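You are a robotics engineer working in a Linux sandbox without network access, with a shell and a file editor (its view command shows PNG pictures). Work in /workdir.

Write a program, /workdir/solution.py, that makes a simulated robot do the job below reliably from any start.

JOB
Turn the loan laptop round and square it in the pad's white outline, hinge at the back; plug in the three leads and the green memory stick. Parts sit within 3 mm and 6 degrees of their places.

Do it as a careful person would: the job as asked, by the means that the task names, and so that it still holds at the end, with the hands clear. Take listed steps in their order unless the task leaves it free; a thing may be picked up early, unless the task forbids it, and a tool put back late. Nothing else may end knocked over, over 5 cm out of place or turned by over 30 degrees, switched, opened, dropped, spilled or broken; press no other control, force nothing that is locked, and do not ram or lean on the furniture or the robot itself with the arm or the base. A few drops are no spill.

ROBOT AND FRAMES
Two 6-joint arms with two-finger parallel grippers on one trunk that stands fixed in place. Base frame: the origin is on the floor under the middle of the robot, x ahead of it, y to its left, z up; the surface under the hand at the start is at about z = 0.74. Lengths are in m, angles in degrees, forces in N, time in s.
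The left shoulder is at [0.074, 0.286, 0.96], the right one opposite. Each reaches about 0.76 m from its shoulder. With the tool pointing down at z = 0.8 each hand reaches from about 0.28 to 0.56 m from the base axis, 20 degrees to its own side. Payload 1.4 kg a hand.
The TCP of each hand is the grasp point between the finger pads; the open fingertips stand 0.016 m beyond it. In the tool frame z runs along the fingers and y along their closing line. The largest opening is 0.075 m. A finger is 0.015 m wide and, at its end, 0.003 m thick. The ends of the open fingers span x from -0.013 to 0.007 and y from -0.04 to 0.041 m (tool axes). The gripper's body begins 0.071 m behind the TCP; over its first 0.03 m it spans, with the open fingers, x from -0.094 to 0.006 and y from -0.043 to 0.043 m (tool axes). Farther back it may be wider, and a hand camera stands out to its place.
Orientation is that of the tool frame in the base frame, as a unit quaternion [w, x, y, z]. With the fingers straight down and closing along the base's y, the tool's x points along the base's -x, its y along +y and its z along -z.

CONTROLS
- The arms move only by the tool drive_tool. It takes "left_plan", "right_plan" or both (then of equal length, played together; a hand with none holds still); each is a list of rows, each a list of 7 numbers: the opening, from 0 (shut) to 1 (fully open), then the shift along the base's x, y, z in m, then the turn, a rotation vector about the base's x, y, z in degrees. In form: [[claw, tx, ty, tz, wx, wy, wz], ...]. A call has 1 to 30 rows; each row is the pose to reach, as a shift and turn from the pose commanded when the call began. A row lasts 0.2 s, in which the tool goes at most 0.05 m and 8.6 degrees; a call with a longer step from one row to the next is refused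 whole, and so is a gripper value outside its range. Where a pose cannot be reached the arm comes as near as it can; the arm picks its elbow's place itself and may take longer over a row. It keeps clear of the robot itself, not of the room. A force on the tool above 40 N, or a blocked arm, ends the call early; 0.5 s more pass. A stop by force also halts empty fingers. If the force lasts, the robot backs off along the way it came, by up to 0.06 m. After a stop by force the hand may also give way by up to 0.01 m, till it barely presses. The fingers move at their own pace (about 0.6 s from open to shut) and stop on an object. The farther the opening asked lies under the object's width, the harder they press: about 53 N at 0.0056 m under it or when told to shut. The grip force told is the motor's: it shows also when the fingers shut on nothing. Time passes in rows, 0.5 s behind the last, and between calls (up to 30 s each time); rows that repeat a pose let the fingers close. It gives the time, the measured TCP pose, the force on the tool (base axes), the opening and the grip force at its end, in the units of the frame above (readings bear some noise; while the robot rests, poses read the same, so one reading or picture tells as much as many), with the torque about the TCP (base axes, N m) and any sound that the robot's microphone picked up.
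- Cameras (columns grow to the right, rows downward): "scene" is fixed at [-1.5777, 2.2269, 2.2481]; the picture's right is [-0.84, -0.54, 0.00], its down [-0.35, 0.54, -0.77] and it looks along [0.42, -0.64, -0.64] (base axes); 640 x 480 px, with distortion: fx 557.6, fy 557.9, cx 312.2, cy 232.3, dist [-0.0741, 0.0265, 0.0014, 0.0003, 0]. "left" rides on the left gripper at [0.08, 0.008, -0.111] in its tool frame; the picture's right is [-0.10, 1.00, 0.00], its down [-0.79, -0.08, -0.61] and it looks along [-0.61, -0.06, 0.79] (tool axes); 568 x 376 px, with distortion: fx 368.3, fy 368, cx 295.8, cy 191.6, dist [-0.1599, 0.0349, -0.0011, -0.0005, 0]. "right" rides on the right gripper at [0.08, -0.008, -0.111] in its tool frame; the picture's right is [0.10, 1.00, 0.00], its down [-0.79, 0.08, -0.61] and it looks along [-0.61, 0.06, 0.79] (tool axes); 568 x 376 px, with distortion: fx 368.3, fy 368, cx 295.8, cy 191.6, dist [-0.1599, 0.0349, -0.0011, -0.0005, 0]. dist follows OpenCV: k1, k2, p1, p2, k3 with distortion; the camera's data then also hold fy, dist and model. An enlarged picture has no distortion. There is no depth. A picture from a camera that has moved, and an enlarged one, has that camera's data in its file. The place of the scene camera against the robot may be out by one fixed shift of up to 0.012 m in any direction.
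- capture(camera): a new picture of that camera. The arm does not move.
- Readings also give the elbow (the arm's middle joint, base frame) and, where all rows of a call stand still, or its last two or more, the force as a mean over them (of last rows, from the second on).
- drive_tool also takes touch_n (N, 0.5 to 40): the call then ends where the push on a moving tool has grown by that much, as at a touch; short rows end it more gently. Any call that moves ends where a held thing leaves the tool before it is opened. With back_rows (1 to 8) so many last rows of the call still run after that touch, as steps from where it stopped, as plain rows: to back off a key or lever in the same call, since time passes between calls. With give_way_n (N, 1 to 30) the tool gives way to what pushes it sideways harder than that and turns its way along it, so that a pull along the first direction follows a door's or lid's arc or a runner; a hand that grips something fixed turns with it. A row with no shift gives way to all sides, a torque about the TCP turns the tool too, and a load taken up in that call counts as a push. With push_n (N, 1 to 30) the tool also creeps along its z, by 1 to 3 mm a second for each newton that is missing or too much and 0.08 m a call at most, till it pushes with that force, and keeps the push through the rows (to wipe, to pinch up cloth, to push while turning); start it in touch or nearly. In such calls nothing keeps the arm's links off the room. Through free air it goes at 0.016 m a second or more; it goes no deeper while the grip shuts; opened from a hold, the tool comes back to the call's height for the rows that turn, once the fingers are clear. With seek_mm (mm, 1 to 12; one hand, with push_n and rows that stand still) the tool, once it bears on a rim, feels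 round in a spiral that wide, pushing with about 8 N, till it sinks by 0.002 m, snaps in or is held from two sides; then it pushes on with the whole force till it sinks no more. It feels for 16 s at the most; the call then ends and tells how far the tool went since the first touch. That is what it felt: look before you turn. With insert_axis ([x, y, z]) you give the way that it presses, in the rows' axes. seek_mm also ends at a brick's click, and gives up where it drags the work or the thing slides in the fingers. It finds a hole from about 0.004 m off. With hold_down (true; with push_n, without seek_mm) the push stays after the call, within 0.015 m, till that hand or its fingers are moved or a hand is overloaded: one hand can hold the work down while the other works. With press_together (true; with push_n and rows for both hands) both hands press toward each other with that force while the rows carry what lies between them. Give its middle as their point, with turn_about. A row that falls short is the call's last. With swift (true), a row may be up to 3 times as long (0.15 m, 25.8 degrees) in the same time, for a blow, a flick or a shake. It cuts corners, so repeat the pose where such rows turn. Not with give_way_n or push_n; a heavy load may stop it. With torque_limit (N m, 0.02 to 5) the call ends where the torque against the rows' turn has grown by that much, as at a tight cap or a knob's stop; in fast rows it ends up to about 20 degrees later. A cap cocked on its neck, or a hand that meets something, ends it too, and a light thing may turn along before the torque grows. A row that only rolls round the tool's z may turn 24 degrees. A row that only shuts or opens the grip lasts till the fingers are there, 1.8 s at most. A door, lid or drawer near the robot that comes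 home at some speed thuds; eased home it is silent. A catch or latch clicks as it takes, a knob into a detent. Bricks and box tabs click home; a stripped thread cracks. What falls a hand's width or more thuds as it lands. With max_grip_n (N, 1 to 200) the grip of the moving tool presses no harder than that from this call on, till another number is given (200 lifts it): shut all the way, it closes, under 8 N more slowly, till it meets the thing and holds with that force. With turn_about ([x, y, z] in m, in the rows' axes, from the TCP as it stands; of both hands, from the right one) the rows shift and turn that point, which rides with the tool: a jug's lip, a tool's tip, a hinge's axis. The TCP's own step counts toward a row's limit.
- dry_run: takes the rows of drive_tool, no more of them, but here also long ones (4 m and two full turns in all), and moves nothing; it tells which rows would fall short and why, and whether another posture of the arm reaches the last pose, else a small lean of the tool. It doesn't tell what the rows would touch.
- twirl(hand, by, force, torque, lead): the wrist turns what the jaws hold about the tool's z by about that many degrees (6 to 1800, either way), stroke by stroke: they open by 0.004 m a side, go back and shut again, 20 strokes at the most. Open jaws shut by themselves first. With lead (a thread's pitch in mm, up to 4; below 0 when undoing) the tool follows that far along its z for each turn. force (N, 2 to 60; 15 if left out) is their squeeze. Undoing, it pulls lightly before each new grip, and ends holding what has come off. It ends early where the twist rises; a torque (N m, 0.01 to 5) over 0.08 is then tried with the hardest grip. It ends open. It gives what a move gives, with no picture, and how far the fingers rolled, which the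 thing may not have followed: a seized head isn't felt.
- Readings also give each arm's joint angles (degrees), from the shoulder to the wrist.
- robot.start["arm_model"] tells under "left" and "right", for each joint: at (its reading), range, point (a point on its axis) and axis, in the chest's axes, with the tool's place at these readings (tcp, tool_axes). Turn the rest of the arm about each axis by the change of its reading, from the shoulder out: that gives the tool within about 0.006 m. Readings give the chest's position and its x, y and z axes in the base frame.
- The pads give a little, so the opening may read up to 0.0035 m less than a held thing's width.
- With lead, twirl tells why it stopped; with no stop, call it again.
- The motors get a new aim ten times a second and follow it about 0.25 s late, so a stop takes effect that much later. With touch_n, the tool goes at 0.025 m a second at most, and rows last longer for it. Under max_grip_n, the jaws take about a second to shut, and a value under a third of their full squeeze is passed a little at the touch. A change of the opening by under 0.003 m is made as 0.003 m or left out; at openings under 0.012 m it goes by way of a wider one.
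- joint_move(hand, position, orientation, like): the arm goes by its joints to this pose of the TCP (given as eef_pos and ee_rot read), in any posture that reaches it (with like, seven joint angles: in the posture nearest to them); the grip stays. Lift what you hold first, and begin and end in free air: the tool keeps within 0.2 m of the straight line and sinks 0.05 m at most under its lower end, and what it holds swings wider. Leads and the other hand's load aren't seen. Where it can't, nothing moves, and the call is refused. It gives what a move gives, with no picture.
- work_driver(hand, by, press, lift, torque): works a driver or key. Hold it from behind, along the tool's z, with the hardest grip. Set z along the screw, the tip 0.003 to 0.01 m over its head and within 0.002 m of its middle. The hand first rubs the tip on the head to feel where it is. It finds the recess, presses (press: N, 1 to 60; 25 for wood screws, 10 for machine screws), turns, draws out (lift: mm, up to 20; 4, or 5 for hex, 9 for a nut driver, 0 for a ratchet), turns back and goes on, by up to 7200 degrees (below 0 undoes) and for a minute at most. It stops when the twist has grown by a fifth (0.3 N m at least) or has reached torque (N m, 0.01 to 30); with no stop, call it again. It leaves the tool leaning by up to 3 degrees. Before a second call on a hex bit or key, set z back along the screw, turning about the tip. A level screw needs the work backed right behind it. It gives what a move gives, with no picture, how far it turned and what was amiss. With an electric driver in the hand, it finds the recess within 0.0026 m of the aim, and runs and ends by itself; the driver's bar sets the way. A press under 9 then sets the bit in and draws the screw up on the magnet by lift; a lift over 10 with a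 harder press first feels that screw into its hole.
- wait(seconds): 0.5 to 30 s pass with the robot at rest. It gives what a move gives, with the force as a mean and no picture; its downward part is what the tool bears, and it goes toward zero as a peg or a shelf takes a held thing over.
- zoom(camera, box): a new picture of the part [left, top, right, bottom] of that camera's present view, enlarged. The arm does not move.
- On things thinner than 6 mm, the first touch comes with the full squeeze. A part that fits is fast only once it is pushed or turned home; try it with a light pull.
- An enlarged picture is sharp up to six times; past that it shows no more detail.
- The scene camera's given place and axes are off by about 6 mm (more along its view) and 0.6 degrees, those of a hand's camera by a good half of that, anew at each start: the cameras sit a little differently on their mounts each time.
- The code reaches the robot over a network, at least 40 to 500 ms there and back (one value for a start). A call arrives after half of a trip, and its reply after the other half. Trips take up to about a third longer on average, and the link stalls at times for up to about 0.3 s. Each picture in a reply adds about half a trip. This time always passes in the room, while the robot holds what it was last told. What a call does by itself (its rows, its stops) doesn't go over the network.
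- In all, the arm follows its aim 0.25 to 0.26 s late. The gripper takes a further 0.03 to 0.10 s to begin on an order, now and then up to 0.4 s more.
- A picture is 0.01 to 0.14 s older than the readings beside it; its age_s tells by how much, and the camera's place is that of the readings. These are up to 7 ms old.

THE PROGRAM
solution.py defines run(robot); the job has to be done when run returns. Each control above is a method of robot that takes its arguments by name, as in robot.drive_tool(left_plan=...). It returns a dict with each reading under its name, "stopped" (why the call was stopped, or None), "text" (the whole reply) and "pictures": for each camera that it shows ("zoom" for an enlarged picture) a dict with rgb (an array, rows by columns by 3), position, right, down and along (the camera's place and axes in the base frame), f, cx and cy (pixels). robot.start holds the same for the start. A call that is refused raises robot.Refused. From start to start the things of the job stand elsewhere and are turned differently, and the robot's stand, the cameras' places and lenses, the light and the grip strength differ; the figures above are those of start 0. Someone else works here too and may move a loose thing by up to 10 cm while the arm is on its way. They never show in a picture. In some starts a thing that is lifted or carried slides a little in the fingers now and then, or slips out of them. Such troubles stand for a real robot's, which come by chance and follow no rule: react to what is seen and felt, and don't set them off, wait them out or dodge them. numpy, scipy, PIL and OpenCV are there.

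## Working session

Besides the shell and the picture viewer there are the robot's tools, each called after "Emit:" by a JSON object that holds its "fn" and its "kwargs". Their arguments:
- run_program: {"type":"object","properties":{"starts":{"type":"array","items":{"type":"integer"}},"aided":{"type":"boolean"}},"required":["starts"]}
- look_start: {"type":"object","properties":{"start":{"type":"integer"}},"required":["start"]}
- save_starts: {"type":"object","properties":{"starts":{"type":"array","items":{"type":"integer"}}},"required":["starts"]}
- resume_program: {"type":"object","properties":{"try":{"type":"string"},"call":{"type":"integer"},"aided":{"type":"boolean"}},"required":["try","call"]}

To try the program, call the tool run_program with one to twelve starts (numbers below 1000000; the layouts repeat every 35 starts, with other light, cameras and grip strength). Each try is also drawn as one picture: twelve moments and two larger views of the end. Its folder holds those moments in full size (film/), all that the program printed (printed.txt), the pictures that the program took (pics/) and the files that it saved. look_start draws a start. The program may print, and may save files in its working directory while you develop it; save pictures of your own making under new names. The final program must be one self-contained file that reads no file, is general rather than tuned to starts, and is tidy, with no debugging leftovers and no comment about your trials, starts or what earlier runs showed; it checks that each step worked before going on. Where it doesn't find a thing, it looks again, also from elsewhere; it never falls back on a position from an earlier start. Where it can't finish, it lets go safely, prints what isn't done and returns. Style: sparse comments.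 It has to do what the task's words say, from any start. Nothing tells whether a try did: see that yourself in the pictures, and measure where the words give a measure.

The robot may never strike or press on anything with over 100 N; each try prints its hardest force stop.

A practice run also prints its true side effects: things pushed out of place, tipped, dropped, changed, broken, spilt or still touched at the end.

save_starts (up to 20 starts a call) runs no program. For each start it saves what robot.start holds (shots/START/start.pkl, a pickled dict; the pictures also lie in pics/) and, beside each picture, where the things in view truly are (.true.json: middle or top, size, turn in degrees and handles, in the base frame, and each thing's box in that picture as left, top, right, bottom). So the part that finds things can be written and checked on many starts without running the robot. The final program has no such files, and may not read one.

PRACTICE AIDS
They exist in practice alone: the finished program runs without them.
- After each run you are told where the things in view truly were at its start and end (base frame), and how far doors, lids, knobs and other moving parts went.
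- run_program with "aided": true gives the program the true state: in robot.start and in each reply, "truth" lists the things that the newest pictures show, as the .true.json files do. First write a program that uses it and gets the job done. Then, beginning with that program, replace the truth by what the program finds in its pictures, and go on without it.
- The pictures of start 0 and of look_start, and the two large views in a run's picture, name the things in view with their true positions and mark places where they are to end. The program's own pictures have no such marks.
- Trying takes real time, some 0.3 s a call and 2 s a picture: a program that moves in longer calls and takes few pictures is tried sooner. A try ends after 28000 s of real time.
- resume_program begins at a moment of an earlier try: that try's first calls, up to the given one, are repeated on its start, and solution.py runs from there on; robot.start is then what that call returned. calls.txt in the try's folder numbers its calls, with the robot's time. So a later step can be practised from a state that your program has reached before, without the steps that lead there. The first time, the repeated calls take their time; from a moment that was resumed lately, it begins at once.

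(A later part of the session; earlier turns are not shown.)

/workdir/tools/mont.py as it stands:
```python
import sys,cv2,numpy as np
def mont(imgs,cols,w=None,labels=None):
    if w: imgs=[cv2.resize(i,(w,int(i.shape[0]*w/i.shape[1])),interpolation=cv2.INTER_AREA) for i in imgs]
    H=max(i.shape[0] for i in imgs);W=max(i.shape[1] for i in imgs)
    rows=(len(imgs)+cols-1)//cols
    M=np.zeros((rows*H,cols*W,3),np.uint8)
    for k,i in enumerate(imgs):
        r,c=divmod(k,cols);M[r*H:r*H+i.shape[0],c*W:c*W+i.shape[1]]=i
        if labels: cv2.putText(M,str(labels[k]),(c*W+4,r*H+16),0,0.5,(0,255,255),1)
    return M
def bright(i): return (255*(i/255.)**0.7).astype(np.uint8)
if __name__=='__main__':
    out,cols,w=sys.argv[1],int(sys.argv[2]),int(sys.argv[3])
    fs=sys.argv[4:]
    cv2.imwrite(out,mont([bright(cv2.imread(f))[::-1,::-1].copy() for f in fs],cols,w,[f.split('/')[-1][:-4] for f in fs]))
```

```bash
cd /workdir && cat src/d_look.py src/e_push.py
```

```text
def facing(heading, tilt=0.0, roll=0.0):
    """Tool axes: the camera looks toward heading, the fingers lean that way by tilt and to its left by roll."""
    return rz(heading) @ about(EX, roll) @ about(EY, -tilt) @ DOWN


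class Eyes:
    """Takes pictures and keeps the world up to date with them."""

    REST = np.array([0.24, 0.44, 0.93])
    FIRST_LOOKS = ((0.27, 0.2, 1.0), (0.27, 0.08, 0.97), (0.27, 0.33, 0.98), (0.33, 0.2, 0.97), (0.24, 0.14, 0.93))
    RIGHT_LOOKS = ((0.28, -0.03, 0.93), (0.33, -0.1, 0.92), (0.24, 0.03, 0.91), (0.25, -0.12, 0.95))

    def __init__(self, body, world):
        self.body, self.world = body, world
        self.last = {arm: View(body.robot.start['pictures'][arm.hand], arm) for arm in body.arms}

    def other(self, arm):
        return self.body.right if arm is self.body.left else self.body.left

    def resting(self, arm):
        return arm.solve(self.REST * [1, arm.side, 1], DOWN)[0]

    def look(self, arm):
        view = self.last[arm] = View(self.body.robot.capture(camera=arm.hand)['pictures'][arm.hand], arm)
        self.world.observe(view, self.other(arm))
        return view

    def close_up(self, view, P, half_width):
        """An enlarged picture round the point P."""
        (h, w), uv = view.lum.shape, view.project(P)
        half = np.clip(half_width * view.f[0] / ((P - view.p) @ view.R[:, 2]), w / 12, w / 4) * np.array([1, h / w])
        middle = np.clip(uv, half, [w, h] - half)
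        box = [int(round(u)) for u in np.r_[middle - half, middle + half]]
        zoom = View(self.body.robot.zoom(camera=view.arm.hand, box=box)['pictures']['zoom'], view.arm, view)
        self.world.place_camera(zoom)
        return zoom

    def viewpoints(self, arm):
        """Joint angles from which this hand would see the laptop, best first."""
        world, pose, found = self.world, self.world.laptop, []
        view = copy.copy(self.last[arm])
        view.free = ~finger_mask(arm.hand, arm.claw, view.free.shape)
        away = world.tool(self.other(arm))[0]
        for dx, dy, z, turn, tilt in itertools.product((-0.2, -0.13, -0.06), np.arange(-0.4, 0.41, 0.1),
                                                       (0.16, 0.22), (-0.3, 0.3), (0, -0.35)):
            p = np.array([pose[0] + dx, pose[1] + dy, z])
            R = facing(np.arctan2(-dy, 0.04 - dx) + turn, tilt)
            q, margin = world.joints(arm, p, R)
            base = world.to_base(p)
            if margin < 5 * DEG or base[0] < 0.22 or arm.side * base[1] < -0.12 or norm((p - away)[:2]) < 0.3:
                continue
            view.p, view.R = p + R @ view.mount, R @ view.mount_axes
            worth = np.ones(4)
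            for kind, group, _, W, _, _ in marks_in_view(view, pose):
                weight = (0.2 if kind == FOOT else 1) * (0.35 / norm(W - view.p, axis=1)) ** 2
                worth += np.bincount(group, np.minimum(weight, 1.5), 4)
            found.append((np.array([0.7, 0.7, 1, 1]) @ (1 / worth) + 0.01 * norm(q - arm.q), q))
        return [q for _, q in sorted(found, key=lambda item: item[0])]

    def travel(self, arm, *path, floor=0.06):
        """Go through path, rising first if the fingertips are below floor."""
        p, R = self.world.tool(arm)
        rise = floor - self.world.tip(arm)[2]
        first = [self.world.joints(arm, p + rise * EZ, R)[0]] if rise > 0.005 else []
        self.body.go(arm, *first, *path)

    def rest(self, arm):
        if norm(arm.q - self.resting(arm)) > 10 * DEG:
            self.travel(arm, self.resting(arm))

    def begin(self):
        """Bring both hands to known places and find the pad and the laptop."""
        body, world = self.body, self.world
        for arm in (body.right, body.left):
            body.anchor(arm, self.resting(arm))
            arm.claw = 0.0
        body.play({arm: [arm.aim] for arm in body.arms}, hold=3)
        for p in self.FIRST_LOOKS:
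            body.go(body.left, body.left.solve(np.array(p), DOWN)[0])
            if self.look(body.left).sound:
                break
        else:
            raise Trouble('the pad and the laptop were not found')
        self.rest(body.left)
        corner = world.to_base(np.r_[-OUTLINE, 0])
        for p in np.array(self.RIGHT_LOOKS):
            p[1] += min(corner[1], 0.0)
            body.go(body.right, body.right.solve(p, facing(np.arctan2(corner[1] + 0.06 - p[1], corner[0] + 0.12 - p[0])))[0])
            if self.look(body.right).placed:
                return
        raise Trouble('the right hand could not find the pad')

    def survey(self, arm, spread=0.002):
        """Look from as many places as it takes to be this sure of the laptop."""
        tried = []
        for _ in range(6):
            fresh = [q for q in self.viewpoints(arm) if all(norm(q - old) > 30 * DEG for old in tried)]
            if not fresh:
                break
            tried.append(fresh[0])
            self.travel(arm, fresh[0])
            self.body.anchor(arm, fresh[0])
            sound = self.look(arm).sound
            if sound and self.world.spread() < spread:
                return
            if not sound and len(tried) > 1:
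                self.world.expect_laptop(self.world.laptop, 0.015)
        raise Trouble('the laptop could not be seen well enough')


def slide(pose, twist, length):
    """The laptop's pose after a push of this length; the twist is in its own frame."""
    turn = twist[..., 2] * length
    way, angle = length * np.sinc(turn / (2 * np.pi)), pose[..., 2] + turn / 2
    cos, sin = np.cos(angle) * way, np.sin(angle) * way
    return pose + np.stack([cos * twist[..., 0] - sin * twist[..., 1], sin * twist[..., 0] + cos * twist[..., 1], turn], -1)


def carried(pose, P):
    """Points of the laptop, seen from above, for many poses at once."""
    cos, sin = np.cos(pose[..., 2]), np.sin(pose[..., 2])
    return pose[..., :2] + np.stack([cos * P[..., 0] - sin * P[..., 1], sin * P[..., 0] + cos * P[..., 1]], -1)


def misfit(pose):
    return norm(pose[..., :2], axis=-1) + 0.2 * np.abs(wrap(pose[..., 2]))


class Pusher:
    """Moves the laptop by pushing at its sides with shut fingers."""

    GYRATION, FRICTION, HEIGHT, STAND_OFF = 0.155, 5.5, 0.0065, 0.016
    TILTS = (0.13, 0.2, 0.35, 0.47, 0.53, 0.585, 0.635), (-15, -3, 0, 11, 21, 32, 42)

    def __init__(self, eyes):
        self.eyes, self.body, self.world = eyes, eyes.body, eyes.world
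        rows = []
        for axis, sign, share, slant in itertools.product((0, 1), (-1, 1), np.linspace(-1, 1, 9), (0, -0.2, 0.2)):
            out = sign * np.eye(3)[axis]
            contact = out * HALF[axis] + np.eye(3)[1 - axis] * share * (HALF[1 - axis] - 0.028)
            force = rz(slant) @ -out
            spin = np.cross(contact, force)[2] / self.GYRATION ** 2
            speed = -(force + spin * np.cross(EZ, contact)) @ out
            rows.append((contact, out, force * self.FRICTION / np.hypot(1, spin * self.GYRATION),
                         np.r_[force[:2], spin] / speed, np.full(3, abs(slant))))
        self.contact, self.out, self.force, self.twist, slants = np.array(rows).transpose(1, 0, 2)
        self.slanted, self.effort = slants[:, 0] > 0, 1.15

    def strain(self, arm, tip):
        """How far the arm has to stretch to these places; infinite where the hand may not go."""
        base = tip + self.world.x[:2]
        r = norm(base - arm.points[0, :2], axis=-1)
        clear = (base[..., 0] > 0.185) & (arm.side * base[..., 1] > -0.15) & (tip[..., 0] < 0.2) & (tip[..., 1] > -0.235)
        return np.where(clear & (r > self.TILTS[0][0]) & (r < self.TILTS[0][-1]), r, np.inf)

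    def plan(self, pose, barred, depth=4, width=40):
        """The first stroke (arm, contact, length) of the best series that a beam search finds."""
        poses, costs, firsts, best = pose[None], np.zeros(1), None, (np.inf, None)
        fee = min(0.07 * misfit(pose), 0.012)
        for _ in range(depth):
            lengths = np.minimum(misfit(poses), 0.13)[:, None, None] * np.array([0.15, 0.3, 0.45, 0.6, 0.8, 1.0, 1.2])
            start = poses[:, None, None]
            end, half = (slide(start, self.twist[:, None], lengths * share) for share in (1, 0.5))
            tips = carried(start, (self.contact + self.STAND_OFF * self.out)[:, None]), carried(end, self.contact[:, None])
            strains = np.array([np.maximum(*(self.strain(arm, tip) for tip in tips)) for arm in self.body.arms])
            if firsts is None:
                for arm, contact in barred:
                    strains[self.body.arms.index(arm), :, norm(self.contact - contact, axis=1) < 0.01] = np.inf
            cost = costs[:, None, None] + fee + lengths * (0.15 + 0.06 * self.slanted[:, None] + 0.3 * np.maximum(
                strains.min(0).clip(0, 1) - 0.55, 0)) + 3 * (self.trespass(half) + self.trespass(end))
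            cost[np.isinf(strains.min(0))] = np.inf
            total = (cost + misfit(end)).ravel()
            order = np.argsort(total)[:8 * width]
            cells = np.round(end.reshape(-1, 3)[order] * [1, 1, 0.2] / min(0.12 * misfit(pose), 0.02))
            order = order[np.sort(np.unique(cells, axis=0, return_index=True)[1])][:width]
            order = order[np.isfinite(total[order])]
            if not len(order):
                break
            n, k, m = np.unravel_index(order, cost.shape)
            firsts = ([firsts[i] for i in n] if firsts else
                      [(self.body.arms[strains[:, 0, i, j].argmin()], i, lengths[0, 0, j]) for i, j in zip(k, m)])
            poses, costs = end[n, k, m], cost[n, k, m]
            best = min(best, (total[order[0]], firsts[0]), key=lambda item: item[0])
        if best[1] is None:
            raise Trouble('no side of the laptop is in reach')
        return best[1]

    @staticmethod
    def trespass(pose):
        """How far the laptop would stand toward the leaflet, the plugs or the table's edges."""
        cos, sin = np.abs(np.cos(pose[..., 2])), np.abs(np.sin(pose[..., 2]))
        x, y, a, b = pose[..., 0], pose[..., 1], HALF[0] * cos + HALF[1] * sin, HALF[0] * sin + HALF[1] * cos
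        return sum(np.maximum(over, 0) for over in (x + a - 0.235, -0.215 - y + b, -0.225 - x + a, y + b - 0.44))

    def hand_at(self, arm, tip):
        """Tool axes for working at this place: in the arm's own plane, leaning out as far as it needs."""
        way = self.world.to_base(tip)[:2] - arm.points[0, :2]
        return facing(np.arctan2(way[1], way[0]), np.interp(norm(way), *self.TILTS) * DEG)

    def touching(self, arm, k, pose, gap=0.0, rise=0.0):
        """Joint angles with the fingers at contact k of a laptop at this pose, and the force for sliding it."""
        contact, out = from_laptop(pose, self.contact[k]), rz(pose[2]) @ self.out[k]
        R = self.hand_at(arm, contact + self.STAND_OFF * out)
        flank = (FINGER @ R.T @ -out).max()
        tip = contact + (gap + flank) * out + (self.HEIGHT + rise) * EZ
        force = rz(pose[2]) @ self.force[k] - 0.6 * norm(self.force[k]) * max(R[:, 2] @ out, 0) * EZ
        return self.world.reach(arm, tip, R), force

    def stroke(self, arm, k, length):
        """Carry out one push; tells whether the hand could go there."""
        body, world, pose = self.body, self.world, self.world.laptop
        along = lambda s, **offsets: self.touching(arm, k, slide(pose, self.twist[k], s), **offsets)
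        above, beside = (along(0, gap=self.STAND_OFF - 0.004, rise=rise)[0] for rise in (0.045, 0))
        self.eyes.rest(self.eyes.other(arm))
        if not body.can_go(arm, above, beside, along(length)[0]):
            return False
        self.eyes.travel(arm, above, (above + beside) / 2, beside)
        if world.tip(arm)[2] > LID - 0.006:
            return True
        q, force = along(0, gap=-0.002)
        body.play({arm: arm.ramp(q + arm.lead(q, q - arm.q) + arm.load(0.35 * force), 3)}, hold=2)
        if length > 0.02 or misfit(slide(pose, self.twist[k], length)) > 0.06:
            length = self.sweep(arm, k, pose, length - 0.003)
        else:
            length = self.nudge(arm, k, pose, force, length)
        clear = [along(length, gap=gap, rise=rise)[0] for gap, rise in ((0.012, 0.002), (0.016, 0.02), (0.016, 0.05))]
        body.go(arm, *clear, hold=0)
        world.expect_laptop(slide(pose, self.twist[k], length), 0.001 + 0.12 * length)
        return True

    def sweep(self, arm, k, pose, length):
        """Slide the laptop along in one move, and learn what force that takes; gives how far it went."""
        steps = np.r_[np.linspace(0, length, 3 + int(length / 0.01)), length + 0.008]
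        path = [self.touching(arm, k, slide(pose, self.twist[k], s)) for s in steps]
        aims = [q + arm.load(self.effort * force, q) + arm.lead(q, ahead - q) for (q, force), (ahead, _) in zip(path, path[1:])]
        self.body.play({arm: arm.ramp(aims[0], 2) + aims[1:]}, hold=1)
        end = slide(pose, self.twist[k], length)
        short = (self.world.tip(arm) - self.world.tip(arm, path[-2][0])) @ rz(end[2]) @ self.out[k]
        if self.world.tip(arm)[2] < LID - 0.008:
            self.effort = np.clip(self.effort + np.clip(12 * short, -0.1, 0.1), 0.9, 1.8)
        return length - np.clip(short, -0.02, 0.03)

    def nudge(self, arm, k, pose, force, length):
        """Tap the laptop along in steps that shrink toward the end; gives how far it went."""
        inward = rz(pose[2]) @ -self.out[k]
        way = rz(pose[2]) @ (self.twist[k] * [1, 1, 0] + self.twist[k, 2] * np.cross(EZ, self.contact[k]))
        rest, start, gone, strength = arm.aim, None, 0.0, 0.6 * self.effort
        for _ in range(45):
            aim = rest + arm.step(gone * way)
            self.body.play({arm: [aim + arm.load(strength * force), aim]}, hold=1, swift=True)
            start = self.world.tip(arm) if start is None else start
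            step = (self.world.tip(arm) - start) @ inward - gone
            gone += step
            left = length - gone
            if left < max(0.0003, 0.4 * step):
                break
            pace = 0.2 if left > 0.004 else 0.12
            strength += pace if step < 0.1 * left else pace / 3 if step < 0.3 * left else -0.2 if step > 0.8 * left else 0
            strength = min(strength, 2.4 * self.effort, 15 / norm(force))
        return gone

    def square(self, within=0.0012, angle=0.5 * DEG):
        """Push until the laptop stands in the outline."""
        barred = []
        for _ in range(45):
            pose = self.world.laptop
            if norm(pose[:2]) < within and abs(pose[2]) < angle:
                return
            arm, k, length = self.plan(pose, barred)
            if self.stroke(arm, k, length):
                barred = []
                self.eyes.survey(arm, max(0.001, 0.05 * misfit(self.world.laptop)))
            else:
                barred.append((arm, self.contact[k]))
        raise Trouble('the laptop would not settle in the outline')
```

```bash
cd /workdir && cat src/f_plug.py tools/e13.py tools/dbg.py
```

```text
def compose(a, b):
    return a[0] + a[1] @ b[0], a[1] @ b[1]


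def inverse(a):
    return -a[0] @ a[1], a[1].T


def yaw_of(R):
    return np.arctan2(-R[0, 1], R[1, 1])


class Plugger:
    """Puts the parts into their ports with the right hand while the left one holds the laptop down."""

    OPEN, HOVER, PRESS = 0.036, 0.035, 24.0
    OVERVIEWS = ((0.04, -0.33), (-0.1, -0.33), (0.12, -0.42), (-0.05, -0.45), (0.1, -0.24), (-0.12, -0.22))

    def __init__(self, pusher):
        self.pusher, self.eyes, self.body, self.world = pusher, pusher.eyes, pusher.body, pusher.world
        self.arm, self.helper = self.body.right, self.body.left

    def overview(self, part):
        """Look down on the desk, from one place after another, for where the part may lie."""
        body, world, arm = self.body, self.world, self.arm
        arm.claw = 0.0
        for x, y in self.OVERVIEWS:
            spot = np.array([x, y, 0])
            way = (world.to_base(spot) - arm.points[0]) * [1, 1, 0]
            R = facing(np.arctan2(way[1], way[0]), np.interp(norm(way), (0.15, 0.55), (-25, 5)) * DEG)
            q, margin = world.joints(arm, spot - 0.27 * R @ unit(np.array([-0.35, 0, 1])) - R @ [0.08, 0, -0.111], R)
            if margin < 2 * DEG or not body.can_go(arm, q):
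                continue
            self.eyes.travel(arm, q)
            body.anchor(arm, q)
            view = self.eyes.look(arm)
            yield from part.find(view, spot, 0.2)[:2]

    def grip_spot(self, part, pose):
        return np.r_[(pose[0] + pose[1][:, 1] * (part.half[1] - 0.02 - 0.003 * (not part.corded)))[:2], pose[0][2] - part.half[2]]

    def hand_for(self, part, pose):
        """Tool axes for taking the part at this pose, and whether it can go in from such a grip."""
        body, world, arm, spot = self.body, self.world, self.arm, self.grip_spot(part, pose)
        options = itertools.product((30, 22, 38, 14, 46, 5, -10), range(-40, 41, 4))
        for tilt, roll in sorted(options, key=lambda option: abs(option[0] - 30) + 4 * abs(option[1])):
            R = facing(yaw_of(pose[1]) + np.pi / 2, tilt * DEG, roll * DEG)
            path = [world.joints(arm, spot + rise * EZ - R @ FINGERTIP, R) for rise in (self.HOVER, 0)]
            if min(margin for _, margin in path) > 2.5 * DEG and body.can_go(arm, *(q for q, _ in path)):
                return R
        raise Trouble(f'the {part.name} lies out of reach')

    def close_look(self, part, pose):
        """The part's pose from the hand that hovers over it, or None."""
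        view = self.eyes.look(self.arm)
        found = part.find(view, pose[0], 0.12)
        if not found:
            return None
        pose = min(found, key=lambda other: norm(other[0] - pose[0]) + 0.01 * norm(other[1] - pose[1]))
        return part.fit(self.eyes.close_up(view, pose[0], 0.04), pose, part.LYING, (0.002, 0.001, 0.0006))[0]

    def pick(self, part, pose):
        """Take the part by its sides; tells whether the hand has it."""
        body, world, arm = self.body, self.world, self.arm
        arm.claw, R = self.OPEN / OPENING, self.hand_for(part, pose)
        self.eyes.travel(arm, world.reach(arm, self.grip_spot(part, pose) + self.HOVER * EZ, R), floor=0.05)
        for _ in range(3):
            before, pose = pose, self.close_look(part, pose)
            if pose is None:
                return False
            R, spot = self.hand_for(part, pose), self.grip_spot(part, pose)
            if norm(pose[0] - before[0]) < 0.012 and norm(rvec(pose[1] @ before[1].T)) < 12 * DEG:
                break
            body.go(arm, world.reach(arm, spot + self.HOVER * EZ, R))
        body.go(arm, world.reach(arm, spot + 0.016 * EZ, R))
        self.creep(world.reach(arm, spot + 0.003 * EZ, R))
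        self.creep(world.reach(arm, spot, R), -2.5 * EZ)
        body.grip(arm, 0)
        if abs(arm.gap - 2 * part.half[0] + 0.0008) > 0.0025:
            return False
        pose = compose(inverse(world.tool(arm)), pose)
        view = self.eyes.look(arm)
        world.update(lambda: world.tip(arm)[2] - spot[2], 0.0007)
        world.place_camera(view)
        p, R = world.tool(arm)
        across, middle = -R[:, 1] * np.sign(-pose[1][1, 0]), p + R @ (pose[0] * [1, 0, 1])
        ahead = unit(np.cross(EZ, across))
        pose = np.r_[middle[:2], spot[2] + part.half[2]], np.column_stack([across, ahead, np.cross(across, ahead)])
        part.grasp = compose(inverse((p, R)), pose)
        self.refit(part, view, np.array([0.0001, 0.0025, 0.0004, 0.5 * DEG, 0.1 * DEG, 0.1 * DEG]), 0.0025)
        return True

    def creep(self, q, force=np.zeros(3), hold=2):
        """One short move toward q, with the lead that friction and this force need."""
        arm = self.arm
        self.body.play({arm: arm.ramp(q + arm.lead(q, q - arm.q) + arm.load(force, q))}, hold)

    def held(self, part, q=None):
        return compose(self.world.tool(self.arm, q), part.grasp)

    def refit(self, part, view, sigma, reach):
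        """Fit the part in the fingers to an enlarged picture; gives the share of its outline that was found."""
        zoom = self.eyes.close_up(view, self.held(part)[0], 0.028)
        part.pose, share = part.fit(zoom, self.held(part), sigma, (reach, 0.001, 0.0006), True)
        part.grasp = compose(inverse(self.world.tool(self.arm)), part.pose)
        return share

    def look(self, part):
        part.pose = self.held(part)
        return self.eyes.look(self.arm)

    def nose(self, part):
        """The tip of the held part's nose, from the middle of its port, in the laptop's axes."""
        p, R = self.held(part)
        return to_laptop(self.world.laptop, p + R[:, 1] * (part.half[1] + part.nose)) - part.port

    def presenting(self, part, offset):
        """Joint angles with the nose straight, at this offset from its port."""
        laptop = self.world.laptop
        pose = from_laptop(laptop, part.port + offset - EY * (part.half[1] + part.nose)), rz(laptop[2])
        p, R = compose(pose, inverse(part.grasp))
        return self.world.reach(self.arm, p + R @ FINGERTIP, R)

    def carry(self, part):
        p, R = self.world.tool(self.arm)
        up = self.world.joints(self.arm, p + 0.03 * EZ, R)[0]
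        self.body.go(self.arm, up, self.presenting(part, [0, -0.035, 0.022]), self.presenting(part, [0, -0.028, 0]))

    def brace(self, part):
        """Set the left fingers against the laptop's far side, in line with the port."""
        body, world, arm = self.body, self.world, self.helper
        edge = from_laptop(world.laptop, np.array([part.port[0], HALF[1], 0.007]))
        out = rz(world.laptop[2])[:, 1]
        R = about(EX, 12 * DEG) @ self.pusher.hand_at(arm, edge)
        flank = (FINGER @ R.T @ -out).max()
        above, beside, touch = (world.reach(arm, edge + (flank + gap) * out + rise * EZ, R)
                                for gap, rise in ((0.014, 0.045), (0.012, 0), (0, 0)))
        arm.claw = 0.0
        self.eyes.travel(arm, above)
        body.anchor(arm, above)
        body.go(arm, (above + beside) / 2, beside)
        body.play({arm: arm.ramp(touch + arm.lead(touch, touch - arm.q) + arm.load(-2 * out), 4)}, hold=2)
        self.braced = arm.q.copy()

    def squeeze(self, part, force, q):
        """The aims of both hands for pushing the part in with this force."""
        inward = rz(self.world.laptop[2])[:, 1]
        counter = max(force - 2.0, 1.5) * (-inward - 0.4 * EZ)
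        return (q + self.arm.load(force * inward, q, part.grasp[0]),
                self.braced + self.helper.load(counter, self.braced, FINGERTIP - 0.017 * EZ))
def go(robot):
    b, w, e, x = restore(robot, '/workdir/runs/018_start18/snap_square.pkl'); A = b.right; L = b.left; g = Plugger(Pusher(e)); trace_fits(robot)
    tight = np.array([1e-5]*6)
    def state(tag):
        v = g.look(part); gr = part.grasp; g.refit(part, v, tight, 0.001); part.grasp = gr
        print(tag, robot.n, 'nose', mm(g.nose(part)), mm(part.pose[0]), tru(robot, w, part), int(v.sound), len(v.ports), 'lap', lapt(robot, w), mm(w.laptop))
    for part in w.parts:
        print('=====', part.name)
        for pose in g.overview(part):
            print('seen', robot.n, mm(pose[0]), yaw_of(pose[1])/DEG, tru(robot, w, part))
            if g.pick(part, pose): break
        print('picked', robot.n, A.gap, mm(part.pose[0]), mm(w.tip(A)), tru(robot, w, part))
        g.carry(part); g.brace(part); print('braced', L.force, mm(w.tip(L))); state('far')
        for y in (-0.018, -0.012, -0.008):
            g.creep(g.presenting(part, [0, y, 0])); print(y, mm(g.nose(part)))
        g.look(part)
        snap(robot, 'before_'+part.colour, b, w, braced=g.braced)
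        for y in (-0.005, -0.003, -0.001, 0.001, 0.003):
            g.creep(g.presenting(part, [0, y, 0])); print(y, mm(g.nose(part)), A.force, sounds(b))
        state('in')
        for F in (2, 4, 6, 9, 12, 16, 20, 24, 28):
            y = g.nose(part)[1]; q = g.presenting(part, [0, y+0.001, 0]); a, l = g.squeeze(part, F, q)
            b.play({A: A.ramp(a+A.lead(q, q-A.q), 3), L: L.ramp(l, 3)}, 2)
            print(F, mm(g.nose(part)), A.force, L.force, mm(w.tip(L)), sounds(b))
            if sounds(b): break
        a, l = g.squeeze(part, 0, A.q); b.play({A: A.ramp(a, 5), L: L.ramp(l, 5)}, 2); print('relaxed', mm(g.nose(part)), A.force)
        w.expect_laptop(w.laptop, 0.003); state('end')
        b.play({A: [A.q]}, 1); b.grip(A, 0.03); part.home = True; part.pose = g.held(part)
        p, R = w.tool(L); b.go(L, w.joints(L, p+0.012*EY, R)[0], w.joints(L, p+0.015*EY+0.05*EZ, R)[0])
        p, R = w.tool(A); b.go(A, w.joints(A, p+0.04*EZ, R)[0]); e.look(A); print('left', tru(robot, w, part), lapt(robot, w))


import pickle, time, os
np.set_printoptions(precision=1, suppress=True, linewidth=200)
LOG = []
class Spy:
    def __init__(s, robot): s._r = robot; s.start = robot.start; s.Refused = robot.Refused; s.n = 0; s.truth = {}; s.w = None; LOG.append(('start', None, robot.start))
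    def __getattr__(s, name):
        if name.startswith('__'): raise AttributeError(name)
        def call(**kw):
            r = getattr(s._r, name)(**kw); s.n += 1
            for t in r.get('truth') or []: s.truth[t['name']] = t
            LOG.append((name, kw, r)); return r
        return call
def dump(): pickle.dump(LOG, open('log.pkl', 'wb'))
def mm(v): return np.round(np.asarray(v)*1000, 1)
def snap(robot, name, b, w, **extra):
    pickle.dump(dict(start=robot.start, n=robot.n, truth=robot.truth, x=w.x, P=w.P, reply=b.reply, extra=extra, parts=[(p.pose, p.grasp, p.home) for p in w.parts], sighted=[a.hand for a in w.sighted],
                     arms=[(a.aim, a.claw, w.seen_at[a]) for a in b.arms]), open(f'snap_{name}.pkl', 'wb'))
    print('SNAP', name, robot.n)
def restore(robot, path):
    s = pickle.load(open(path, 'rb')); robot.start = s['start']; robot.n = s['n']; robot.truth = s['truth']
    b = Body(robot); w = World(b); e = Eyes(b, w); w.x[:len(s['x'])] = s['x']; w.P[:len(s['x']), :len(s['x'])] = s['P']; w.found = True; b.take(s['reply'])
    for a, (aim, claw, seen) in zip(b.arms, s['arms']): a.aim, a.claw, w.seen_at[a] = aim, claw, seen
    for p, st in zip(w.parts, s.get('parts', [])): p.pose, p.grasp, p.home = st
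    w.sighted = {a for a in b.arms if a.hand in s.get('sighted', [])}
    LOG[0] = ('start', path, s['start'])
    return b, w, e, s['extra']
def origin(w): return np.r_[np.round((w.x[:2]-[0.02, 0.045])/0.05)*0.05+[0.02, 0.045], 0.741]
def lapt(robot, w):
    t = robot.truth.get('loan laptop')
    return (mm(t['centre'][:2]-origin(w)[:2]), t['yaw']+90) if t else None
def run(robot):
    robot = Spy(robot)
    try: go(robot)
    finally: dump(); save_fits()

NAMES = ('black power plug', 'yellow network plug', 'white screen plug', 'green memory stick')
def draw_part(im,v,part,pose,z=1,col=(0,0,255),o=(0,0)):
    p,R=pose; P=part.silhouette((v.p-p)@R)[0]; P=np.vstack([P,[0,part.half[1]+part.nose,0]])
    for u in v.project(p+P@R.T): cv2.circle(im,tuple(np.round(((u-o+0.5)*z-0.5)*16).astype(int)),20,col,-1,cv2.LINE_AA,4)
FITS = []
def trace_fits(robot):
    fit = Part.fit
    def f(s, view, pose, sigma, *a, **k):
        r = fit(s, view, pose, sigma, *a, **k)
        if not view.dist.any():
            im = (255*(view.rgb[:, :, ::-1]/255.)**0.7).astype(np.uint8).copy(); draw_part(im, view, s, pose, col=(255, 200, 0)); draw_part(im, view, s, r[0])
            for u in [view.project(from_laptop(view.laptop, s.port))]: cv2.drawMarker(im, tuple(int(k) for k in u), (0, 255, 0), 0, 14)
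            d = mm((r[0][0]-pose[0])@pose[1]); im = im[::-1, ::-1].copy(); cv2.putText(im, f'{robot.n} {r[1]:.2f} {d}', (3, 18), 0, 0.6, (0, 255, 255), 2); FITS.append(im)
            print('     fit', robot.n, s.colour, round(r[1], 2), d, rvec(pose[1].T@r[0][1])/DEG)
        return r
    Part.fit = f
def save_fits():
    for k in range(0, len(FITS), 20):
        ims = [cv2.resize(i, (426, 282), interpolation=cv2.INTER_AREA) for i in FITS[k:k+20]]; ims += [ims[0]*0]*(-len(ims) % 4)
        cv2.imwrite(f'fits{k//20}.png', np.vstack([np.hstack(ims[i:i+4]) for i in range(0, len(ims), 4)]))
def tru(robot, w, part):
    t = robot.truth.get(NAMES[w.parts.index(part)])
    if not t: return None
    c = np.array(t['centre'])-origin(w); R = rz(t['yaw']*DEG)
    return mm(c-R[:, 1]*(part.nose-0.01*part.corded)/2), t['yaw'], t.get('tilt')
def sounds(b): return [v for k, v in b.reply.items() if 'sound' in k or 'heard' in k] + [l for l in b.reply['text'].split('\n') if 'click' in l or 'thud' in l]
```

```bash
cd /workdir && cat runs/021_start18/printed.txt | cut -c1-220; cat tools/lib.py; cat build py; ls runs/021_start18
```

```text
===== black power lead
seen 89 [ 124.  -340.8    5.3] 0.1775801755623714 (array([ 123., -334.,    5.]), -2.0, 90)
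     fit 93 black 0.84 [-0.2  1.6 -0.6] [-0.1  0.  -1.6]
     fit 100 black 1.0 [-0.   1.1  0.1] [ 0. -0.  0.]
picked 100 0.0121 [ 123.5 -330.     4.9] [ 123.1 -337.4   -1.4] (array([ 124., -334.,    6.]), -3.0, 90)
braced [-0.2  1.5 -2.5] [ 80.3 170.    3.5]
     fit 107 black 0.18 [0. 0. 0.] [ 0. -0. -0.]
far 107 nose [ -1.9 -26.1  -2. ] [  80.5 -211.1    8.7] (array([  81., -214.,   10.]), 0.0, 90) 1 4 lap (array([-0., -0.]), 0.0) [ 0.7  1.1 -2. ]
-0.018 [ -0.5 -15.5  -0.1]
-0.012 [ -1.6 -11.6   0. ]
-0.008 [-0.2 -8.3 -0.5]
SNAP before_black 111
-0.005 [ 2.8 -4.7  2.4] [-2.  -1.7  0.2] []
-0.003 [ 1.8 -3.7  2.1] [ 0.4 -0.4  1.2] []
-0.001 [ 1.3 -2.5 -0.5] [-3.2 -2.1 -0.1] []
0.001 [-0.8  0.4 -0. ] [-1.4 -1.3  1.4] []
0.003 [1.1 2.8 1.2] [-3.5 -1.2  0.2] []
     fit 118 black 0.27 [0. 0. 0.] [ 0. -0. -0.]
in 118 nose [1.2 2.6 1. ] [  83.6 -182.8   11.5] (array([  84., -186.,   13.]), 0.0, 90) 1 2 lap (array([-0., -0.]), 0.0) [ 0.7  0.8 -1.7]
2 [1.4 3.2 1.4] [-0.2 -2.9  1.2] [0.5 0.8 0.7] [ 80.4 170.1   3.1] []
4 [0.9 4.  1.5] [-0.1 -4.2 -0.2] [-0.5  1.6  1.2] [ 80.4 169.9   3. ] []
6 [-0.3  5.8  1. ] [-1.7 -5.2  0.1] [-1.   3.4  2.6] [ 80.3 169.3   3. ] []
9 [-0.9 10.   0.2] [-2.  -9.2 -1.3] [-0.1  6.6  3.2] [ 80.4 167.9   2.8] []
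12 [-1.  15.7  0.8] [ -2.5 -11.5  -1.2] [1.  8.5 4.8] [ 80.3 167.4   2.6] ['snap']
relaxed [-0.5 12.1 -0.6] [-0.9 -1.3  0.6]
     fit 126 black 0.64 [0. 0. 0.] [ 0.  0. -0.]
end 126 nose [-0.8 12.3 -1. ] [  81.9 -173.3    9.5] (array([  82., -177.,   11.]), 0.0, 90) 1 2 lap (array([-0., -0.]), 0.0) [ 1.1  0.6 -3.7]
left (array([  82., -177.,   11.]), 1.0, 90) (array([-0., -0.]), 0.0)
===== yellow network lead
seen 135 [  52.5 -276.7    4.7] -1.7411085872626593 (array([  52. , -276.5,    5. ]), 0.0, 90)
     fit 139 yellow 1.0 [-0.2 -0.1  0.3] [ 0.1 -0.  -0.2]
     fit 146 yellow 1.0 [0.  1.6 0.1] [ 0.1 -0.  -0. ]
picked 146 0.0139 [  50.8 -272.9    4.5] [  50.8 -281.3   -2.2] (array([  51. , -276.5,    5. ]), 0.0, 90)
braced [-1.2  0.9 -1.2] [ 31.3 169.3   5.9]
     fit 153 yellow 0.87 [-0. -0. -0.] [-0. -0. -0.]
far 153 nose [ -4.8 -28.8  -3.7] [  25.4 -217.2    6.9] (array([  26. , -220.5,    8. ]), 0.0, 90) 1 1 lap (array([-0., -0.]), 0.0) [ 1.3  0.7 -5.3]
-0.018 [ -0.4 -18.3   0.8]
-0.012 [  0.  -11.8   0.5]
-0.008 [-1.5 -7.7  0.2]
SNAP before_yellow 157
-0.005 [-1.6 -6.1  0.5] [-2.  -0.1  0.9] []
-0.003 [-1.9 -5.2 -0.8] [-2.4 -2.1  1.2] []
-0.001 [ 0.4 -1.8  0.5] [-2.3 -1.9  1.2] []
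0.001 [ 0.2 -0.6  1. ] [-2.1 -1.4  1.5] []
0.003 [-0.6  0.9 -0.8] [-2.1 -1.6  1.1] []
     fit 164 yellow 0.87 [-0. -0. -0.] [-0. -0.  0.]
in 164 nose [-0.7  0.6 -0.9] [  29.6 -187.9    9.7] (array([  30. , -191.5,   11. ]), 0.0, 90) 1 2 lap (array([-0., -0.]), 0.0) [ 1.1  0.7 -4.1]
2 [-0.5  4.6  0.7] [-1.2 -0.1 -4.6] [-0.4  1.1 -0.1] [ 31.7 169.1   5.6] []
4 [-1.2  7.5  0.1] [-2.6 -4.9  1.3] [-0.6  1.9 -1.5] [ 31.7 168.8   5.4] []
6 [-1.  11.2  0.6] [-2.2 -7.3  0.8] [-0.5  3.5  1.2] [ 32.  168.2   5.3] []
9 [-1.3 13.4  1. ] [ -2.2 -10.2   0.3] [-1.7  6.4  0.9] [ 32.1 167.4   5. ] []
12 [-1.3 17.   1.3] [ -2.  -11.2   0.6] [-2.6  9.   2.5] [ 32.2 166.7   5. ] []
16 [-1.7 20.9  2.1] [ -3.5 -17.8   1. ] [ 1.2 13.6  4.4] [ 32.4 165.3   4.8] ['snap']
relaxed [-1.1 15.9  0.1] [-1.  -1.3  1.4]
     fit 173 yellow 0.67 [-0. -0. -0.] [-0.  0. -0.]
end 173 nose [-0.8 15.7 -0.3] [  29.2 -172.8   10.2] (array([  30. , -176.5,   11. ]), 0.0, 90) 1 2 lap (array([-0., -0.]), 0.0) [ 0.6  0.5 -3.6]
left (array([  30. , -176.5,   11. ]), 0.0, 90) (array([-0., -0.]), 0.0)
===== white screen lead
seen 182 [ -21.5 -277.4    3.8] 5.846818519275718 (array([ -21.2, -282.3,    4. ]), 7.0, 90)
     fit 186 white 0.85 [0.8 0.7 0.1] [-0.1 -0.  -1.2]
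     fit 193 white 0.46 [0. 0. 0.] [ 0. -0.  0.]
picked 193 0.013 [ -22.5 -280.3    3.8] [ -21.9 -285.7   -1.6] (array([ -22.2, -283.3,    4. ]), 7.0, 90)
braced [-0.5  1.7 -1.2] [-21.3 169.5   4.9]
     fit 200 white 1.0 [0. 0. 0.] [ 0.  0. -0.]
far 200 nose [ -5.8 -31.6  -5.2] [ -27.6 -213.7    5.7] (array([ -27. , -216.3,    7. ]), 0.0, 90) 1 0 lap (array([-0., -0.]), 0.0) [ 1.   0.3 -4.4]
-0.018 [  1.8 -18.   -1. ]
-0.012 [  2.9 -10.1   2.4]
-0.008 [-1.3 -9.2 -2.5]
SNAP before_white 204
-0.005 [-0.8 -4.9 -0.2] [ 0.3 -0.8 -0.8] []
-0.003 [-0.8 -5.2 -0.6] [-2.3 -0.6  1.1] []
-0.001 [ 0.9 -1.4 -0.2] [-1.9 -1.6  1.8] []
0.001 [ 0.3 -0.5  0. ] [-1.4 -2.1  0.2] []
0.003 [-0.   1.2 -0.7] [-3.  -2.   0.1] []
     fit 211 white 1.0 [0. 0. 0.] [ 0. -0.  0.]
in 211 nose [-0.2  1.  -0.7] [ -22.3 -180.9   10. ] (array([ -21. , -184.3,   11. ]), 0.0, 90) 1 1 lap (array([-0., -0.]), 0.0) [ 0.9  0.5 -4.7]
2 [0.  1.6 0.2] [-0.7 -1.3 -1.4] [0.  1.2 0.5] [-20.9 169.3   4.5] []
4 [-0.8  3.1  0. ] [-1.7 -4.1 -0.9] [-0.7  1.9  0. ] [-20.8 169.2   4.5] []
6 [-0.6  4.7  0.4] [-1.1 -6.3 -0.6] [-0.9  3.6  0.6] [-20.3 168.8   4.5] []
9 [-0.6  6.7  0.7] [-1.  -9.2 -0.2] [0.6 6.2 1.7] [-20.3 168.    4.4] []
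12 [-0.9 11.5  1.2] [ -1.1 -12.6   0.5] [-1.2  9.7  2.6] [-20.  167.4   4.1] ['snap']
relaxed [-0.7  8.5  0. ] [ 1.3 -0.9 -0.4]
     fit 219 white 0.15 [-0. -0. -0.] [-0. -0.  0.]
end 219 nose [-0.6  8.3 -0.3] [ -22.5 -173.5   10.3] (array([ -22. , -176.3,   11. ]), 0.0, 90) 1 1 lap (array([-0., -0.]), 0.0) [ 1.   0.5 -6.8]
left (array([ -22. , -176.3,   11. ]), 0.0, 91) (array([-0., -0.]), 0.0)
===== green memory stick
seen 232 [-164.9 -307.7    4. ] 32.77374835405139 (array([-162.7, -310. ,    4. ]), 33.0, 90)
     fit 238 green 0.86 [-0.2  0.2 -0.1] [0.  0.  0.1]
Traceback (most recent call last):
  File "solution.py", line 1396, in run
    try: go(robot)
         ~~^^^^^^^
  File "solution.py", line 1435, in go
    if g.pick(part, pose): break
       ~~~~~~^^^^^^^^^^^^
  File "solution.py", line 1287, in pick
    self.creep(world.reach(arm, spot + 0.003 * EZ, R))
    ~~~~~~~~~~^^^^^^^^^^^^^^^^^^^^^^^^^^^^^^^^^^^^^^^^
  File "solution.py", line 1307, in creep
    self.body.play({arm: arm.ramp(q + arm.lead(q, q - arm.q) + arm.load(force, q))}, hold)
    ~~~~~~~~~~~~~~^^^^^^^^^^^^^^^^^^^^^^^^^^^^^^^^^^^^^^^^^^^^^^^^^^^^^^^^^^^^^^^^^^^^^^^^
  File "solution.py", line 194, in play
    raise Trouble(f'a move ended early: {why}')
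<run_path>.Trouble: a move ended early: right hand out of reach, approached as far as the arm can
import glob,pickle,time,sys,json
for f in sorted(glob.glob('/workdir/src/[a-x]_*.py')): exec(compile(open(f).read(),f,'exec'))
from mont import mont,bright
np.set_printoptions(precision=1,suppress=True,linewidth=200)
class Fake:
    def __init__(s,start): s.start=start
def load_start(s): return Fake(pickle.load(open(f'/workdir/shots/{s}/start.pkl','rb')))
ORG={0:(.42,.145),3:(.42,.045),7:(.47,.245),10:(.37,.045),12:(.52,.045),15:(.47,.045),25:(.52,.145),26:(.32,.145),32:(.47,.195)}
for ks,o in(((1,2,5,9,14,30),(.37,.195)),((4,18,22,31),(.37,.145)),((6,8,24),(.37,.245)),((11,19),(.47,.095)),((13,27,29),(.47,.145)),((16,23),(.37,.095)),((17,33),(.42,.195)),((20,34),(.42,.145)),((21,28),(.42,.245))):
    for k in ks: ORG[k]=o
def truelap(T,s=None):
    T={t['name']:t for t in T}; L=T['loan laptop']; l=T['loan laptop lid']
    h=np.array(l['pivot'])-np.array(L['centre']); a=np.degrees(np.arctan2(h[1],h[0]))
    y=L['yaw']+90; y=y+180*np.round((a-y)/180); o=(0,0) if s is None else ORG[s%35]
    return np.array([L['centre'][0]-o[0],L['centre'][1]-o[1],wrap(np.radians(y))])
def show(v,lap,z=1,rot=True):
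    im=bright(v.rgb[:,:,::-1]); im[~v.free]=im[~v.free]//4*3
    im=cv2.resize(im,None,fx=z,fy=z,interpolation=cv2.INTER_CUBIC)
    P,hit,n,found,kind,group=match_marks(v,lap,3)
    W=P if lap is None else np.where(kind[:,None]>LINE,from_laptop(lap,P),P); uv=v.project(W); good=found&(np.abs(((uv-hit)*n).sum(1))<1.5)
    for u,g in zip(uv,good): cv2.circle(im,tuple(np.round(((u+0.5)*z-0.5)*16).astype(int)),14,(0,255,0) if g else (0,0,255),-1,cv2.LINE_AA,4)
    return im[::-1,::-1].copy() if rot else im
def replay(run,observe=True):
    log=pickle.load(open(glob.glob(f'/workdir/runs/{run}*')[0]+'/log.pkl','rb')); b=Body(Fake(log[0][2])); w=World(b); whole={}; n0=0
    if log[0][1]:
        s=pickle.load(open(log[0][1],'rb')); n=len(s['x']); w.x[:n]=s['x']; w.P[:n,:n]=s['P']; w.found=True; b.take(s['reply']); n0=s['n']
        for a,(aim,claw,seen) in zip(b.arms,s['arms']): a.aim,a.claw,w.seen_at[a]=aim,claw,seen
    for i,(name,kw,r) in enumerate(log[1:],n0+1):
        if 'left_joint angles' in r: b.take(r)
        v=None
        if name in('capture','zoom'):
            a=b.left if kw['camera']=='left' else b.right; o=b.right if a is b.left else b.left
            if name=='capture':
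                v=whole[a]=View(r['pictures'][a.hand],a); v.sound=v.placed=None; observe and w.observe(v,o)
            else: v=View(r['pictures']['zoom'],a,whole[a]); w.place_camera(v)
        yield i,name,kw,r,v,b,w
NAMES=('black power plug','yellow network plug','white screen plug','green memory stick')
def draw_part(im,v,part,pose,z=1,col=(0,0,255),o=(0,0)):
    p,R=pose; P=part.silhouette((v.p-p)@R)[0]; P=np.vstack([P,[0,part.half[1]+part.nose,0]])
    for u in v.project(p+P@R.T): cv2.circle(im,tuple(np.round(((u-o+0.5)*z-0.5)*16).astype(int)),14,col,-1,cv2.LINE_AA,4)
def crop_part(v,part,pose,size=280,half=0.032,label='',extra=None):
    c=v.project(pose[0]); h=half*v.f[0]/norm(pose[0]-v.p); z=size/2/h; o=c-h
    im=cv2.warpAffine(bright(v.rgb[:,:,::-1]),np.array([[z,0,(0.5-o[0])*z-0.5],[0,z,(0.5-o[1])*z-0.5]]),(size,size),flags=cv2.INTER_CUBIC)
    if extra is not None: draw_part(im,v,part,extra,z,(255,200,0),o)
    draw_part(im,v,part,pose,z,(0,0,255),o); im=im[::-1,::-1].copy(); cv2.putText(im,label,(3,14),0,0.45,(0,255,255),1); return im
def true_part(t,part,s):
    c=np.array(t['centre'])-[*ORG[s%35],.741]; R=rz(t['yaw']*DEG); return c-R[:,1]*(part.nose-0.01*part.corded)/2,R
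#!/bin/bash
cd /workdir; cat src/[a-x]_*.py "$@" > solution.py; python3 -m py_compile solution.py
#!/bin/bash
cd /workdir; OMP_NUM_THREADS=1 OPENBLAS_NUM_THREADS=1 PYTHONPATH=$PYTHONPATH:/workdir/tools python3 "$@" 2>&1 | sed 's/np.float64//g;s/np.float32//g;s/np.int64//g'
calls.txt
film
film.png
fits0.png
log.pkl
pics
printed.txt
snap_before_black.pkl
snap_before_white.pkl
snap_before_yellow.pkl
solution.py
```

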